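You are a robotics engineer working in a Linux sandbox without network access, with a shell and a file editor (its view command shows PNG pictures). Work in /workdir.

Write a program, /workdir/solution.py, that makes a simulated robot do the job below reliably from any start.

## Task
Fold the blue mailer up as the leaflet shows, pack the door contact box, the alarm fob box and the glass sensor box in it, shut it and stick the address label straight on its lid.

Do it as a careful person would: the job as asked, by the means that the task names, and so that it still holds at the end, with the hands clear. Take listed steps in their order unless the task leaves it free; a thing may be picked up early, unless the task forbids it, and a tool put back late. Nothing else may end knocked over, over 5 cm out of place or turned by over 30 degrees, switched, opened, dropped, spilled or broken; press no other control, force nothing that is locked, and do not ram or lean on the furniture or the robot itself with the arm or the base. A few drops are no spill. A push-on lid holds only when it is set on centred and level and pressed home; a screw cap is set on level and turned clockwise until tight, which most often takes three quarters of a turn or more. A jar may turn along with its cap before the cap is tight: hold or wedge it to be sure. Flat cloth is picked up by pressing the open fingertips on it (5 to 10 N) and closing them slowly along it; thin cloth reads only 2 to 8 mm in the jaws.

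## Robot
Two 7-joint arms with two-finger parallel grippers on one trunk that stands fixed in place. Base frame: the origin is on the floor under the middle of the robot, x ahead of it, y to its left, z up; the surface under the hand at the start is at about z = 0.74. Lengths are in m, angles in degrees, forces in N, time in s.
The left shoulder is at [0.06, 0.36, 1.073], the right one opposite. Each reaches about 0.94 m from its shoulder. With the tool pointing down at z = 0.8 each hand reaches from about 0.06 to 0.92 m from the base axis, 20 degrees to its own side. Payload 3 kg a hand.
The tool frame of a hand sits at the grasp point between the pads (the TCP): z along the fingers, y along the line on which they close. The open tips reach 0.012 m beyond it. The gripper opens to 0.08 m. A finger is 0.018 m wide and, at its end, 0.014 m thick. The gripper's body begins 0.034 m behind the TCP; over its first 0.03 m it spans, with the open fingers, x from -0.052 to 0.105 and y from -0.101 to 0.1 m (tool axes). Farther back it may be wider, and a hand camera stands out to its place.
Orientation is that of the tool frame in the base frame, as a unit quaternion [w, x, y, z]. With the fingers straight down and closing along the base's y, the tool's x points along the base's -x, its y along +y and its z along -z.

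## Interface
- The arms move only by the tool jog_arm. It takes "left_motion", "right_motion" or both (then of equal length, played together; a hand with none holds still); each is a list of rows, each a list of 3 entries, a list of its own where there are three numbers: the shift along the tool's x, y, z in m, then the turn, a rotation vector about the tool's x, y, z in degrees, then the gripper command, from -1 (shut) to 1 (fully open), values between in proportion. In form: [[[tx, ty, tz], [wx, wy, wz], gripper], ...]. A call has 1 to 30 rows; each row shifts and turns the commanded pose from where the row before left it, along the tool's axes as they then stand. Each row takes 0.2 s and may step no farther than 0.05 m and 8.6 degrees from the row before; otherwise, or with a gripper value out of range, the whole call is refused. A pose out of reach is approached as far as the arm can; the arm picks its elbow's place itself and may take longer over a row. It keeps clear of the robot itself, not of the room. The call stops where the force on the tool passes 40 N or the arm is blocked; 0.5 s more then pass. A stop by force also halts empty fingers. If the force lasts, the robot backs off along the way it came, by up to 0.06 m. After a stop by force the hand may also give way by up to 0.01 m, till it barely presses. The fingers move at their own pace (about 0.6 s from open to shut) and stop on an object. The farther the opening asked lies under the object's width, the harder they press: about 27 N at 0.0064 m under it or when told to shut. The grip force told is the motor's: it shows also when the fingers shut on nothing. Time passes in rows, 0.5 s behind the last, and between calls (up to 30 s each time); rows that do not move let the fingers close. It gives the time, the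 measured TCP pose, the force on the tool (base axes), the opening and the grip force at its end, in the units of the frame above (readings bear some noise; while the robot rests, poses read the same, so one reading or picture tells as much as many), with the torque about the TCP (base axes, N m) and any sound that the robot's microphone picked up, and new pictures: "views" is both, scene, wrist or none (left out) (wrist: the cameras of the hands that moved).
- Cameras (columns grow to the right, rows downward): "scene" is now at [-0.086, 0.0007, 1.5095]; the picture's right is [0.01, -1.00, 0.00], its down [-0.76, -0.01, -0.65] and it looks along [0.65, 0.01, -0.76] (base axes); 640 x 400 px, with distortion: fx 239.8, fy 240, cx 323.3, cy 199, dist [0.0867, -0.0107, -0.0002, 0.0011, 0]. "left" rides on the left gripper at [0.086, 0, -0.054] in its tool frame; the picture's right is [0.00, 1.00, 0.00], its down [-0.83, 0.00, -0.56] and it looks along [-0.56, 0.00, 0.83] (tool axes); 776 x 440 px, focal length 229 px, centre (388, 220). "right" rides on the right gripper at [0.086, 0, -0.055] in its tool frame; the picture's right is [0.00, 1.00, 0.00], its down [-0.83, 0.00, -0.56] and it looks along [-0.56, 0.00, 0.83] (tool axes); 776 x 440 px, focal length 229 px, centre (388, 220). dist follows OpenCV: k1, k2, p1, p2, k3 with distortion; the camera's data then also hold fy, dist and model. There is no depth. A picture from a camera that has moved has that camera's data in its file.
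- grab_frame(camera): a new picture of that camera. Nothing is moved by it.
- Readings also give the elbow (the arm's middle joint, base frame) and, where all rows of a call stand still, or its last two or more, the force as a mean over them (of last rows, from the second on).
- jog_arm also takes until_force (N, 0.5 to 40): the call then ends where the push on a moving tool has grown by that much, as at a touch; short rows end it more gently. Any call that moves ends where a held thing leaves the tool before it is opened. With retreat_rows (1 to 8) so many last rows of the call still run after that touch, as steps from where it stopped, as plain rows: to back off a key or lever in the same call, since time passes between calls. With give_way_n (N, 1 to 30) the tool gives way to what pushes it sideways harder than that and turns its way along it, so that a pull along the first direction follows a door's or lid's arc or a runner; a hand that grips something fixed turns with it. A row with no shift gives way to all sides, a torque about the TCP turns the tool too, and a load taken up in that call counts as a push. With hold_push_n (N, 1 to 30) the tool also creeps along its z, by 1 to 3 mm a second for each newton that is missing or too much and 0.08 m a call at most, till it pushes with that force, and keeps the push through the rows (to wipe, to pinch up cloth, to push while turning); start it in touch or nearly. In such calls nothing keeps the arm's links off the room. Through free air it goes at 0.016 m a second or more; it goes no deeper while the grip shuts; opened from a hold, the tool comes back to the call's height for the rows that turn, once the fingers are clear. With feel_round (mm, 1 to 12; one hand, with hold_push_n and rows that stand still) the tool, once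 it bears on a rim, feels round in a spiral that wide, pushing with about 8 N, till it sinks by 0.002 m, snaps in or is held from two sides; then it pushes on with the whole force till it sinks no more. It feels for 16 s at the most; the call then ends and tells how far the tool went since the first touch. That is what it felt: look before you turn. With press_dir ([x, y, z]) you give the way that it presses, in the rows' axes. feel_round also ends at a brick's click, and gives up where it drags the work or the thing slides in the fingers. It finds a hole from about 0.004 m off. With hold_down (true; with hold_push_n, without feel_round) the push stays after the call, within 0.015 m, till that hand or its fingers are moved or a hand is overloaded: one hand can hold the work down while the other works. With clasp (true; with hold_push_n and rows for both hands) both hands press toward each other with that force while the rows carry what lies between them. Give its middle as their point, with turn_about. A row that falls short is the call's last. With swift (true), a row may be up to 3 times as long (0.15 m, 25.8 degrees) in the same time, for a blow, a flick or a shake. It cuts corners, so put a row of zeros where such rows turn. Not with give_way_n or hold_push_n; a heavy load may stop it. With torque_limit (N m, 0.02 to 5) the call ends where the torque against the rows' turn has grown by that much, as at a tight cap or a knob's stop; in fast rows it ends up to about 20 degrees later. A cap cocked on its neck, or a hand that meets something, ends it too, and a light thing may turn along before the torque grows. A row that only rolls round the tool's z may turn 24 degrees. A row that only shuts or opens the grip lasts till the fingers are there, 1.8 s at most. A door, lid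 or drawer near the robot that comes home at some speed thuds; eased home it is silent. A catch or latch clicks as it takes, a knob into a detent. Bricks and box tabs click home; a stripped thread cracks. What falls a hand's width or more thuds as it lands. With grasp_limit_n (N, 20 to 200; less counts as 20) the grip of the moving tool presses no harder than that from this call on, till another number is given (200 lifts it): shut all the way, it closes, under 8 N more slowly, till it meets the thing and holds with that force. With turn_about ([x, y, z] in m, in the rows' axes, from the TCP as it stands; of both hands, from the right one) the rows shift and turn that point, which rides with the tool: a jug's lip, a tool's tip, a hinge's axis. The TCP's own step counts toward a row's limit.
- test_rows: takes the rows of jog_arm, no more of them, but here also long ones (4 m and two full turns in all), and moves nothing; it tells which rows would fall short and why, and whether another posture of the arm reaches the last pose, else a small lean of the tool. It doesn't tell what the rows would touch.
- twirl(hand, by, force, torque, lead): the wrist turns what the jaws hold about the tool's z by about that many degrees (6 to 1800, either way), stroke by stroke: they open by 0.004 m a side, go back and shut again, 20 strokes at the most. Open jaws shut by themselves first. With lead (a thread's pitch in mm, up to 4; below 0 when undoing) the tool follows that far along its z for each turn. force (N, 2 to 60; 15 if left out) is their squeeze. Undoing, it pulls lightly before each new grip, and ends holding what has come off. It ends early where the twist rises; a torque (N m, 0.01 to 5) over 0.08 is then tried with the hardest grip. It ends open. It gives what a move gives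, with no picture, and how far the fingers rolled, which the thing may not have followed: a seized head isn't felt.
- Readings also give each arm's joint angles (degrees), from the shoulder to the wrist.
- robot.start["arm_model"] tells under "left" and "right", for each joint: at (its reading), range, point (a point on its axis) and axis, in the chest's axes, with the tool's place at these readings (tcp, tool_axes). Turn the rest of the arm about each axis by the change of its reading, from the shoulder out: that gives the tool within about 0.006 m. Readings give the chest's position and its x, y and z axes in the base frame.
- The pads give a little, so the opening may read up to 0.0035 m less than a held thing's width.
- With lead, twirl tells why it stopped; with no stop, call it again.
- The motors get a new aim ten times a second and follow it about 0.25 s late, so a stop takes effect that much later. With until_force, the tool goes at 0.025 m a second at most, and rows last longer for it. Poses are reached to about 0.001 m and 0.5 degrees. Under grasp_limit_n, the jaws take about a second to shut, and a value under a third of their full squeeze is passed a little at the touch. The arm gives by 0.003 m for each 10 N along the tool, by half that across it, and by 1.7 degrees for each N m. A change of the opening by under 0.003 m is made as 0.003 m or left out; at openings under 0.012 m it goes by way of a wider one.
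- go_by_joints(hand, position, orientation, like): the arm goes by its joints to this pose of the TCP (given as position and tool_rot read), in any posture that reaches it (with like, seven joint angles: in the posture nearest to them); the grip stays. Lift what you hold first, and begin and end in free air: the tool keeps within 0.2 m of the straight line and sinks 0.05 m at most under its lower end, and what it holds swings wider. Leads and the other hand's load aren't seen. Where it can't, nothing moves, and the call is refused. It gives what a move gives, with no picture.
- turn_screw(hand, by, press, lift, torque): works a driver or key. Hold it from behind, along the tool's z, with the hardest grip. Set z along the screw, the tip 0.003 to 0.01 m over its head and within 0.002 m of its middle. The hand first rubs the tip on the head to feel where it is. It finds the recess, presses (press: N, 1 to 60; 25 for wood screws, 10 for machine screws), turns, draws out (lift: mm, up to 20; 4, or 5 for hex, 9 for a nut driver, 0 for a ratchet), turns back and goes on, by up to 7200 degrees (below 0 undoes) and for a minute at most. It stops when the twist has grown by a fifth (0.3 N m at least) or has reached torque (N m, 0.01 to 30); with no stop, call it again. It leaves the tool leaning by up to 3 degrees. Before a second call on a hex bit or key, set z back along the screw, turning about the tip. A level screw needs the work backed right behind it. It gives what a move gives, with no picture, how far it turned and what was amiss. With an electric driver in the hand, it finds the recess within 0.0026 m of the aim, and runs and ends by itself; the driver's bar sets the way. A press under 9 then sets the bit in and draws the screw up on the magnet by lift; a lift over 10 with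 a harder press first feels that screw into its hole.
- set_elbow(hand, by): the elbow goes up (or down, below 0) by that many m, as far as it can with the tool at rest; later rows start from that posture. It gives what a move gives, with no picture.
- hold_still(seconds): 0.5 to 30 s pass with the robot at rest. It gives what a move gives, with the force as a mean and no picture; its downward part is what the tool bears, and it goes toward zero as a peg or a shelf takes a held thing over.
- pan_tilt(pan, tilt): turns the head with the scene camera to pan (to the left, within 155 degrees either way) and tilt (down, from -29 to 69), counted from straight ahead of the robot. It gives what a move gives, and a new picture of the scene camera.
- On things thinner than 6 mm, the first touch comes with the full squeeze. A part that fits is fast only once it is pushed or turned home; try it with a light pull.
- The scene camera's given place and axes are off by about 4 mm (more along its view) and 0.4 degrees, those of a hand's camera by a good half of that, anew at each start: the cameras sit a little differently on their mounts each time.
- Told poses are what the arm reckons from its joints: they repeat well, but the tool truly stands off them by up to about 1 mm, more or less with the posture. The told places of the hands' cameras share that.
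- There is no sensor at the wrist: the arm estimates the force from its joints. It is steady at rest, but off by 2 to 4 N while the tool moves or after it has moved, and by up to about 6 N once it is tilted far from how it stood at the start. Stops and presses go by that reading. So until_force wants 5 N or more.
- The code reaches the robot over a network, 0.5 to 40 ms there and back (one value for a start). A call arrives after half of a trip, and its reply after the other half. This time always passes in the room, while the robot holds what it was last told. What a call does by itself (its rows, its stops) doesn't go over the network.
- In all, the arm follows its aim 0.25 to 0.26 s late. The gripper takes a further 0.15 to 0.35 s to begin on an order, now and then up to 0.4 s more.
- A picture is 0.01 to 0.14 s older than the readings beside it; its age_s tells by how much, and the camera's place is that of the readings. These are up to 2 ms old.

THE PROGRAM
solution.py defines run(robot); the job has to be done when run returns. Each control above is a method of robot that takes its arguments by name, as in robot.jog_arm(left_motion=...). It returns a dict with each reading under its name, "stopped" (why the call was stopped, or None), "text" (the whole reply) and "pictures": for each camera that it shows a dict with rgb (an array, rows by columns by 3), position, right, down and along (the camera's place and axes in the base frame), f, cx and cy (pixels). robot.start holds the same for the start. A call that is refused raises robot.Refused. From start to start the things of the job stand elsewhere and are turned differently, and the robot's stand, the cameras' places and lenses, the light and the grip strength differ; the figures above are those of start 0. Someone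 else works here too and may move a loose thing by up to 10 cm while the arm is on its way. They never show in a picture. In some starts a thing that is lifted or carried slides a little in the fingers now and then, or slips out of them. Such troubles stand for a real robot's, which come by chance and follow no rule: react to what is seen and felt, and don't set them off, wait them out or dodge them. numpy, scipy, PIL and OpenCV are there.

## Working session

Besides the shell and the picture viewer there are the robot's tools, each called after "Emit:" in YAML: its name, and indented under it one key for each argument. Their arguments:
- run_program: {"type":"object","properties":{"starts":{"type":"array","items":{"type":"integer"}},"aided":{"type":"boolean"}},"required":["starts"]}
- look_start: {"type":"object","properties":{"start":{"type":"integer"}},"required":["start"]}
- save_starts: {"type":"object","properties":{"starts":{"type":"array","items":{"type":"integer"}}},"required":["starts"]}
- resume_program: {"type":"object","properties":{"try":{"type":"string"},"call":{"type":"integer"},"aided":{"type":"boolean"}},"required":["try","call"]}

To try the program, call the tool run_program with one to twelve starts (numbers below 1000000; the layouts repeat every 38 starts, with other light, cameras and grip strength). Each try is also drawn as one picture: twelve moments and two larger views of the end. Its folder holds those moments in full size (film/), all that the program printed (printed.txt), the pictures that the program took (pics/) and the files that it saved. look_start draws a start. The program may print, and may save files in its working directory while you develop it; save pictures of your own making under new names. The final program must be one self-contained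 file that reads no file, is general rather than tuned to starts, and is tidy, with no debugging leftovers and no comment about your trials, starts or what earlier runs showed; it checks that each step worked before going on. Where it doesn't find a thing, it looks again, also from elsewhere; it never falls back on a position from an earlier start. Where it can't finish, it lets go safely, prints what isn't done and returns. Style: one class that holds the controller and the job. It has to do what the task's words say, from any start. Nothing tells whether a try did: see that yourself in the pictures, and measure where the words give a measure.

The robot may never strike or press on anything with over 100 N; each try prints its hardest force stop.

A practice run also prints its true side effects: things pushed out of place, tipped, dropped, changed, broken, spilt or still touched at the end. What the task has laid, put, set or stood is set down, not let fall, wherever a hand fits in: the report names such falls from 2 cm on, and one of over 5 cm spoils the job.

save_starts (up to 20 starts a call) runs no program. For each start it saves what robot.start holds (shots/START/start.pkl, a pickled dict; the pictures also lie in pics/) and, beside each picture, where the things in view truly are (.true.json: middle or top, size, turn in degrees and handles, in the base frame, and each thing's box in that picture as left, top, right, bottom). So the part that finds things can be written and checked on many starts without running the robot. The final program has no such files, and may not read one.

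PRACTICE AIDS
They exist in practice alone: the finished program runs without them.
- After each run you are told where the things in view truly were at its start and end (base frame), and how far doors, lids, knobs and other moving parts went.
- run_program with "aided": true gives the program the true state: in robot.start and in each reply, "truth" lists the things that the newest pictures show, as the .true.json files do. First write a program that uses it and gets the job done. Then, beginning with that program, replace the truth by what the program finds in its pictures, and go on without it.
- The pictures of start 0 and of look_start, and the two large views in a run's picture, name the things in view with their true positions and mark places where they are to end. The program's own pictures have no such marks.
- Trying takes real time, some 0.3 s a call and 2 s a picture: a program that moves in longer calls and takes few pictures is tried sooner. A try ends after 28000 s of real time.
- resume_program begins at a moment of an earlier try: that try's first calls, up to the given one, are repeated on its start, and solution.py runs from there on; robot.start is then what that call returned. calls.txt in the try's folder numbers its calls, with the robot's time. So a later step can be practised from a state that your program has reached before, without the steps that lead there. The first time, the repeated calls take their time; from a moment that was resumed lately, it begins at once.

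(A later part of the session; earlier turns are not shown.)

```bash
cd /workdir && sed -n 840,1300p sol.py
```

```text
            held = back, lid, np.interp(back + lid, [22, 55], [50, 0])
            position, rot, gap = self.wing_grip(*held, 80)
            self.move([(position - depth * rot[:, 2], rot, gap) for depth in (80, 0)])
        else:
            held = 0, 0, 60
            self.pin("lid", 25, [(-100, 199, 140), (-62, 199, 70), (-62, 199, 11)], ry(-15) @ ALONG_FAR, 0)
            if self.angle("wing+") < 17:
                self.peel((144.5, 199), (-1, 0), ACROSS, 62)
                self.leave(self.near, 35, 0, 0)
            else:
                self.move(self.at((175, 199, 130), ACROSS))
            rot, pad = ry(-60) @ rz(20) @ ry(90) @ ACROSS, (0, -40, 12)
            under = [self.at(on_panel({"wing+": a}, "wing+", 82 + r, 207), rot, 80, pad)
                     for a, r in zip(np.linspace(17, 60, 12), np.linspace(54, 39, 12))]
            self.move([self.at((165, 207, 40), rot, 80, pad), self.at((152, 207, 14), rot, 80, pad)] + under)
        self.move(self.wing_grip(*held, 12), step=5)
        self.grip(self.near, 0)
        if not 1 < self.width(self.near) < 6:
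            raise Trouble("the wing is not between the fingers")
        return held

    def pin_side(self):
        """Pins the mailer on the far side: the end of the flat side wall, or the top of the finished one."""
        if self.named("outer-") in self.locked:
            self.pin("wall", 26, [(-140, -24, 130), (-90, -24, 80)], ry(-26) @ ALONG_FAR, 32, (9, 0, 12))
        else:
            self.pin("side", 20, [(-225, 0, 200), (-225, 0, 11)], ry(12) @ ALONG_FAR, 50)

    def raise_back(self):
        """Swings the lid up by its wing, and with it the back wall."""
        held = self.take_wing()
        if held[0] < 25:
            self.pin("base", 25, [(-60, 10, 170), (-20, 5, 100), (-20, 5, 14)], rx(-14) @ ACROSS, 0)
            self.swing(held, (30, 0, 48), (55, 0, 35), (30, 0, 40))
            held = 30, 0, 40
        self.pin_side()
        # The lid is bent back before the ears drag on the side walls, so that its crease does not resist as well.
        self.swing(held, (85, 0, 5), (122, -52, -12), (133, -66, -12))
        for back in range(136, 152, 3):
            held = back, np.interp(back, [133, 157], [-66, -50]), -15
            self.move(self.wing_grip(*held), step=2)
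            if np.linalg.norm(self.force(self.near)) > 30:
                break
        self.wait(3)
        self.swing(held, (110, -25, -25), (95, 0, -25), (86, -18, -8))
        self.grip(self.near, 40)
        self.withdraw(self.near, 70)

    def ear_finger(self, wall, angle):
        """The near hand with one finger against the outside of an ear."""
        if wall == "front":
            rot = ry(np.interp(angle, [75, 130], [22, 0])) @ ACROSS
            y, gap, tip, half = -59 - np.interp(angle, [75, 130], [14, 30]), 0, TIP, (9, 14, 0)
            upright = np.interp(angle, [60, 100, 160], [92, 86, 76])
        else:
            swing = np.interp(angle, [12, 95], [1, 0])
            rot = ry(39 * swing) @ rx(np.interp(angle, [12, 95, 160], [0, 12, 16])) @ rz(90 * swing) @ ACROSS
            gap = np.interp(angle, [20, 85], [80, 18])
            y, tip, half = 59 + 38, (0, -gap / 2 - 7, 12), (9, 7, 0)
            upright = np.interp(angle, [100, 160], [82, 68])
        angles = {wall: self.locked.get(wall, upright), wall + " ear+": angle}
        outward = -folded(angles, wall + " ear+")[0][:, 2]
        reach = np.interp(angle, [0, 90], [46, 42])
        return self.at(on_panel(angles, wall + " ear+", 90 + reach, y, -np.abs(outward @ rot) @ half), rot, gap, tip)

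    def fold_ear(self, wall):
        self.pin_side()
        ear = self.angle(wall + " ear+")
        first, last = max(ear - 30, 0), (152 if self.locked else 160) - 3 * (wall == "front")
        position, rot, gap = self.ear_finger(wall, first)
        beyond = 15 + 55 * sin(max(-ear, 0)) + 66 * max(cos(self.angle(wall)), 0)
        position += self.axes[:, 1] * (beyond if wall == "back" else -beyond)
        outside = [(self.at((240, 30, 200), ACROSS)[0], rot, gap)] if wall == "back" else []
        self.move(outside + [(position - depth * rot[:, 2], rot, gap) for depth in (70, 0)])
        self.move([self.ear_finger(wall, a) for a in [first, *sweep(first, last, 6)]])
        self.wait(2)
        self.move([self.ear_finger(wall, a) for a in sweep(last, 90, 8)])
        self.move([self.by(self.near, 12, -5, 0), self.by(self.near, 12, -20, 60)])

    def upright(self, wall):
        """Stands a wall up again by pressing on the top edge of its ear."""
        def finger(angle, above):
            angles = {wall: angle, wall + " ear+": self.angle(wall + " ear+")}
            edge = on_panel(angles, wall + " ear+", 124, -126 if wall == "front" else 126, 1.5)
            return self.at(edge + (0, 0, above), rx(0 if wall == "front" else 15) @ ACROSS, 0)

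        self.pin_side()
        first = self.angle(wall)
        self.move([finger(first, above) for above in (100, 25, 5)])
        self.move([finger(a, -1) for a in sweep(first, 92, 2)], until_force=6)
        self.leave(self.near, 0, 0, 25)

    def roll_side(self):
        """Rolls the side wall up and over the ears."""
        def toe(x, z, lean, gap=0):
            return self.at((x, 0, z), ry(lean) @ ACROSS, gap, (0, gap / 2 + 14, 12))

        def straddle(outer, reach, lean, gap):
            return self.at(on_panel({"outer+": outer}, "outer+", 93.2 + reach, 0), ry(lean) @ ACROSS, gap, (0, -gap / 2, 12))

        self.pin_side()
        if self.angle("outer+") > 25:
            self.move([toe(200, 170, 35, 45), toe(175, 84, 35, 45)])
        else:
            if self.angle("outer+") + self.angle("top+") + self.angle("inner+") > 14:
                self.move([toe(262, 130, 26), toe(255, 9, 26), toe(226, 11, 26), toe(205, 45, 26)])
            else:
                self.peel((241, 0), (-1, 0), ACROSS, 75)
                x, _, z = self.where(self.near, (0, 14, 12))
                self.move(toe(x, z - 1, 26), step=3)
            self.move([toe(182, 56, 26), toe(165, 50, 24), toe(171, 22, 17)], step=4)
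            self.move([toe(93.2 + 80 * cos(a), 1.5 + 80 * sin(a), 17) for a in sweep(15, 72, 3)])
        self.bear(12)  # so lightly that the mailer can slide to the middle of the closing fingers
        self.move([toe(110, 84, 35, 45), straddle(60, 57, 48, 58), straddle(75, 54, 42, 62), straddle(90, 50, 30, 62),
                   straddle(90, 46, 22, 56), straddle(90, 42, 15, 48), straddle(90, 34, 5, 32), straddle(90, 31, 0, 18)], step=4)
        self.latch()
        self.grip(self.near, 30)
        self.move(self.at((89.8, 0, 100), ACROSS))

    def latch(self):
        """Straddling the rolled wall, creases its top with the palm, then squeezes it and presses the tabs home."""
        def press(x, first, gap):
            self.move(self.at((x, 0, 27), ACROSS, first), step=0.6)
            for z in range(25, 12, -1):
                self.move([self.at((x, 0, z), ACROSS, gap)] * 2, step=0.6)
                if self.clicks >= clicks + 2 or np.linalg.norm(self.force(self.near)) > 33.5:
                    break
            self.wait(2)
            self.move([self.at((x, 0, 31), ACROSS, gap)] * 2)

        clicks = self.clicks
        self.move([self.at((89.8, 0, 33), ACROSS, 8)] * 5)
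        for _ in range(3):
            self.move([self.at((83.5, 0, 33), ACROSS, 24)] * 4)
            press(83.5, 24, 33)
            self.move([self.at((89.8, 0, 31), ACROSS, 8.5)] * 6, step=2)
            press(89.8, 8.5, 8.5)
            if self.clicks > clicks:
                return
        raise Trouble("the tabs do not click into their slots")

    # ------------------------------------------------------------------ packing

    def approach(self, name, tint, faces, guess, reach, turns, arrive):
        """Finds a thing and lets the near hand arrive over it; a close look from there must confirm the place."""
        pose = self.find(self.near, name, tint, faces, guess, reach, turns, 2.5)
        for _ in range(TRIES):
            self.frame = before = pose
            arrive()
            self.frame = pose = self.find(self.near, name, tint, faces, before, 110, 40, 2.5, [self.view(self.near)])
            if np.linalg.norm((pose - before)[:2]) < 15 and self.aim[self.near][0][2] < TABLE + 280:
                return
        raise Trouble(name + " does not stay in sight")

    def pack(self):
        self.side = -1
        self.unpin()
        self.look()
        for name in GOODS:
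            self.achieve("pack the " + name, lambda: self.is_packed(name), lambda: self.load(name))

    def covered(self, tint, height):
        """How many square mm of a level plane between the mailer's walls are seen in a tint."""
        grid = placed(self.mailer, np.stack(np.meshgrid(np.arange(-78, 79, 2), np.arange(-50, 51, 2), height), -1)[:, :, 0])
        return max(4 * sample(tinted(view, tint) * (1 - tinted(view, "blue")), project(view, grid)).sum() for view in self.views)

    def is_packed(self, name):
        width, length, height, tint, _ = GOODS[name]
        return not self.holding and self.covered(tint, 3 + height) > 0.55 * width * length

    def load(self, name):
        if not self.holding:
            self.pick(name)
        self.put(name)

    def check_grip(self, name):
        if abs(self.width(self.near) - GOODS[name][0] + 1.5) > 4:
            self.holding = None
            raise Trouble(f"the {name} is not in the hand")

    def pick(self, name):
        """Takes a box by the upper half of its long sides."""
        width, length, height, tint, _ = GOODS[name]
        faces = cuboid(width, length, TRAY_FLOOR, TRAY_FLOOR + height)
        self.approach("the " + name, tint, faces, vec(*self.tray[:2], SQUARE - 20), 200, 90,
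                      lambda: self.move(self.at((0, 40, 120), ACROSS, 80)))
        self.move([self.at((0, -6, z), ACROSS, width + 20) for z in (60, 32)])
        self.feel(self.near, self.at((0, -6, 13), ACROSS))
        self.grip(self.near, 0, grasp_limit_n=20)
        self.holding, self.taken_at = self.near, self.aim[self.near]
        self.check_grip(name)
        self.move(self.at((0, -6, 110), ACROSS))
        self.check_grip(name)

    def put(self, name):
        """Lowers the held box into the mailer. Beside a wall the hand leans inward, to reach down to the floor."""
        width, *_, x = GOODS[name]
        lean = -15 * np.sign(x) if abs(x) > 20 else 0
        rot, low = ry(lean) @ ACROSS, 19 if lean else 29.5
        self.frame = self.mailer
        self.move([self.at((260, -25, 115), ACROSS), self.at((0, -15, 115), ACROSS)])
        self.check_grip(name)
        self.look()
        self.move(self.at((0.7 * x, -2, 92), rot))
        self.move([self.at((x, -2, z), rot) for z in (50, low)], step=4, until_force=7)
        if self.where(self.near)[2] > low + 24:
            raise Trouble(f"the {name} has met something on its way down")
        self.holding = None
        self.grip(self.near, width + 5)
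        self.move([self.at((0.7 * x, -2, 85), rot), self.at((0, -15, 150), ACROSS)], grasp_limit_n=200)

    # ------------------------------------------------------------------ shutting

    def shut(self):
        for self.side in (1, -1):
            self.crease(self.fold_wing, 78, {"wing+": 89, "lid": -22}, BOX_ROOM)
        self.crease(self.bend_flap, 42, {"flap": 55, "lid": -30})
        self.achieve("tuck the flap in", lambda: self.angle("lid") > 55 and self.angle("flap") > 82, self.tuck, SHUT)
        self.crease(self.press_lid, 87, SHUT)

    def fold_wing(self):
        """Squeezes a wing toward the lid, with one finger on its outside and the other one behind the lid."""
        def around(angle):
            rot, normal = rz(18) @ ry(90) @ ACROSS, vec(sin(angle), 0, -cos(angle))
            tip = on_panel({"wing+": angle}, "wing+", 82 + np.interp(angle, [90, 155], [46, 35]), 202)
            tip += normal * (np.abs(normal @ rot) @ (9, 7, 0))
            gap = 62 if angle < 100 else tip[2] - 7 + np.interp(angle, [100, 135], [20, 0])
            return self.on({"back": 88, "lid": self.angle("lid")}, "lid", tip, rot, gap, (0, gap / 2 + 7, 12))

        # One finger pins the front wall, while the end of the hand's body keeps the lid from tipping forward.
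        self.pin("front", 22, [(-34, -110, 150), (-34, -95, 88), (-34, -59, 78)], ALONG_FAR, 52, (0, -33, 12))
        first = self.angle("wing+") - 22
        position, rot, gap = around(first)
        self.move([(position - 25 * rot[:, 2] + (0, 0, 70), rot, gap), (position, rot, gap)])
        self.move([around(a) for a in sweep(first, 156, 6)])
        self.wait(2)
        self.move([around(a) for a in sweep(156, 75, 8)])
        self.move(self.by(self.near, 60, 0, 20))
        self.unpin()

    def pin_corner(self):
        self.pin("corner", 26, [(-160, -40, 150), (-90, -40, 80)], ry(-40) @ ALONG_FAR, 6, (9, 0, 12))

    def bend_flap(self):
        """Breaks the flap's crease; while the lid leans back, its own crease takes the moment."""
        def grip(lid, flap, gap=0, y=288):
            return self.on({"back": 88, "lid": lid, "flap": flap}, "flap", (40, y, 1.5), rx(-90) @ ALONG, gap, TCP)

        self.pin_corner()
        lid, flap = self.angle("lid"), self.angle("flap")
        self.move([self.at((120, 130, 330), ALONG, 60)] + [grip(lid, flap, 60, y) for y in (350, 288)])
        self.grip(self.near, 0)
        if not 1 < self.width(self.near) < 6:
            raise Trouble("the flap is not between the fingers")
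        self.move([grip(np.interp(a, [flap, 90], [lid, -68]), a) for a in sweep(flap, 110, 5)])
        self.wait(2)
        self.move([grip(np.interp(a, [53, 110], [-20, -68]), a) for a in sweep(110, 53, 4)])
        self.grip(self.near, 50)
        self.move([grip(-20, 53, 50, 350), self.at((120, 40, 310), ALONG)])

    def astride(self, slope, flap, gap=None):
        """The near hand with its front finger on the flap; without a gap, the other finger just touches the lid."""
        angles = {"back": 90, "lid": 90 - slope, "flap": flap}
        rot = rx(np.interp(slope, [23, 62, 120], [27, -12, -30]))
        into_flap, into_lid = (folded(angles, panel)[0][:, 2] for panel in ("flap", "lid"))
        tip = 14 * (rot[:, 1] @ into_flap < 0)  # at first it is the outer edge of the fingertip that touches
        touch = on_panel(angles, "flap", 25, 244.6 + 31 + tip) + tip * rot[:, 1]
        if gap is None:
            gap = (on_panel(angles, "lid", 25, 244.6) - touch) @ into_lid / (rot[:, 1] @ into_lid)
        return self.at(touch, rot @ ALONG, gap, (0, -np.sign(ALONG[1, 1]) * gap / 2, 12))

    def tuck(self):
        """Brings the lid down with the flap held under it, and lets the flap spring out behind the front wall.

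        The flap is folded no farther than it has to be, for it is its spring that keeps the lid shut.
        """
        def on_lid(slope, lean, gap):
            touch = on_panel({"back": 90, "lid": 90 - slope}, "lid", 25, 244.6 - 40)
            return self.at(touch, rx(lean) @ ALONG, gap, (0, np.sign(ALONG[1, 1]) * gap / 2, 12))

        self.pin_corner()
        slope, first = 92 - self.angle("lid"), self.angle("flap") - 18
        position, rot, gap = self.astride(slope, first, 56)
        self.move([(position - depth * rot[:, 2], rot, gap) for depth in (35, 0)])
        self.move([self.astride(slope, a, 56) for a in sweep(first, 118, 6)])
        self.move([self.astride(a, 118, 56) for a in sweep(slope, 62, 5)])
        self.move([self.astride(62, 118, gap) for gap in (52, 52, 48, 48, 44, 44, None, None)])
        self.unpin()
        self.move([self.astride(a, 118) for a in sweep(62, 23, 3)])
        self.move([on_lid(23, lean, gap) for lean, gap in ((25, 44), (23, 49), (20, 55), (17, 62), (14, 70), (12, 78))], step=2)
        self.move([on_lid(a, 6 + a / 4, 78) for a in sweep(23, 4, 2)])
        self.move(on_lid(-2, 6, 78), step=1, until_force=15)
        self.wait(2)
        self.leave(self.near, 0, 0, 70)

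    def press(self, x, y, rot, gap):
        """Presses on the lid where it should be when it is shut."""
        self.move([self.at((x, y, z), rot, gap) for z in (LID_HEIGHT + 20 + 100 * cos(self.angle("lid")), LID_HEIGHT + 6)], step=20)
        self.move([self.at((x, y, LID_HEIGHT - 3.5), rot, gap)] * 3, step=2)
        self.move(self.at((x, y, LID_HEIGHT + 20), rot, gap))

    def press_lid(self):
        self.press(0, -35, ACROSS, 30)

    # ------------------------------------------------------------------ labelling

    def label(self):
        self.side = 1
        self.achieve("stick the label on", self.is_labelled, self.stick_label)
        for gap in (0, 32, 64):
            self.press(0, 0, ALONG, gap)
        self.look(SHUT)
        self.crease(self.press_lid, 87, SHUT)
        self.look()
        label = locate(self.views, "white", [rectangle(*LABEL, LID_HEIGHT)], self.mailer, 50, 30, 2.5)
        if label is None or abs(label[2] - self.mailer[2]) > 8:
            raise Trouble("the label does not lie straight on the lid")

    def is_labelled(self):
        return not self.holding and self.covered("white", LID_HEIGHT) > 0.4 * LABEL[0] * LABEL[1]

    def pad(self, y, z, gap):
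        """The near hand, leaning toward the robot, with the inner edge of its front fingertip at this place."""
        return self.at((0, y, z), rx(35) @ ALONG, gap, (0, -np.sign(ALONG[1, 1]) * gap / 2, 12))

    def take_label(self):
        """Lifts the end that overhangs the feeder, pinches it and peels the label off."""
        def arrive():
            # Only with its wrist flipped can the arm lean the hand this far toward its own shoulder.
            if self.now[self.near + "_joint angles"][4] > -60:
                self.swing_arm(self.near, self.pad(max(-60, 560 - self.frame[0]), 230, 80), POSTURE_FLIPPED)
            self.move(self.pad(-60, 140, 80))

        guess = vec(*placed(self.feeder, (0, -FEEDER_Y, 0))[:2], self.feeder[2])
        self.approach("the label", "white", [rectangle(*LABEL, LABEL_HEIGHT)], guess, 130, 40, arrive)
        self.move([self.pad(-66, 100, 48), self.pad(-55, 61, 48), self.pad(-36, 61, 48)])
        self.move([self.pad(-35, 70, 44), self.pad(-32, 82, 40), self.pad(-26, 92, 36)], step=3)
        self.move([self.pad(-26, 92, gap) for gap in (30, 24, 18, 12, 6, 0, 0, 0)])
        self.holding, self.taken_at = self.near, self.aim[self.near]
        self.move([self.pad(-22, 104, 0), self.pad(-10, 132, 0), self.pad(10, 170, 0)], step=4)
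        self.move(self.by(self.near, -70, 0, 0))
        view = self.view(self.near)
        if sample(tinted(view, "white"), project(view, placed(self.frame, rectangle(30, 30, LABEL_HEIGHT, 15))[None])).mean() > 0.5:
            self.holding = None
            raise Trouble("the label is still on the feeder")

    def stick_label(self):
        def laying(slope):
            return self.pad(45 - 59.5 * cos(slope) - 20 * sin(35), LID_HEIGHT + 59.5 * sin(slope) + 20 * cos(35), 0)

        if not self.holding:
            self.take_label()
        self.look()
        self.pin("lid", 12, [(-150, 0, 160), (-68, 0, 80)], ry(-45) @ ALONG_FAR, 0, (9, 0, 12))
        self.move([self.pad(0, 175, 0)])
        self.move([laying(slope) for slope in [57, *sweep(57, 0, 4)]], step=5)
        self.holding = None
        y, z = self.where(self.near)[1:]
        self.move([self.pad(y, z, gap) for gap in (6, 12, 18, 24, 24)])
        self.move([self.pad(y - 14, z + 8, 24), self.pad(y - 35, z + 12, 24)], step=2)
        self.move(self.pad(y - 40, z + 70, 24))
        self.park(self.near)
        self.unpin()

    # ------------------------------------------------------------------ the job

    def run(self):
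        steps = [("find the things", self.survey), ("fold the mailer", self.fold), ("pack the boxes", self.pack),
                 ("shut the mailer", self.shut), ("label the lid", self.label)]
        for index, (_, step) in enumerate(steps):
            try:
                step()
            except Trouble as trouble:
                print(f"Stopped: {trouble}. Not done: " + ", ".join(goal for goal, _ in steps[index:]))
                self.give_up()
                return
        print("The mailer is folded, packed, shut and labelled.")

    def give_up(self):
        """Puts back what a hand still holds and takes both hands away."""
        try:
            if self.holding:
                hand, (position, rot) = self.holding, self.taken_at
                self.go(hand, [self.by(hand, 0, 0, 100), (position + (0, 0, 150), rot, None), (position + (0, 0, 25), rot, None)])
                self.go(hand, (position, rot, None), step=4, until_force=7)
                self.holding = None
            self.back_off()
        except Trouble as trouble:
            print("The hands could not get clear:", trouble)


def run(robot):
    Packer(robot).run()
```

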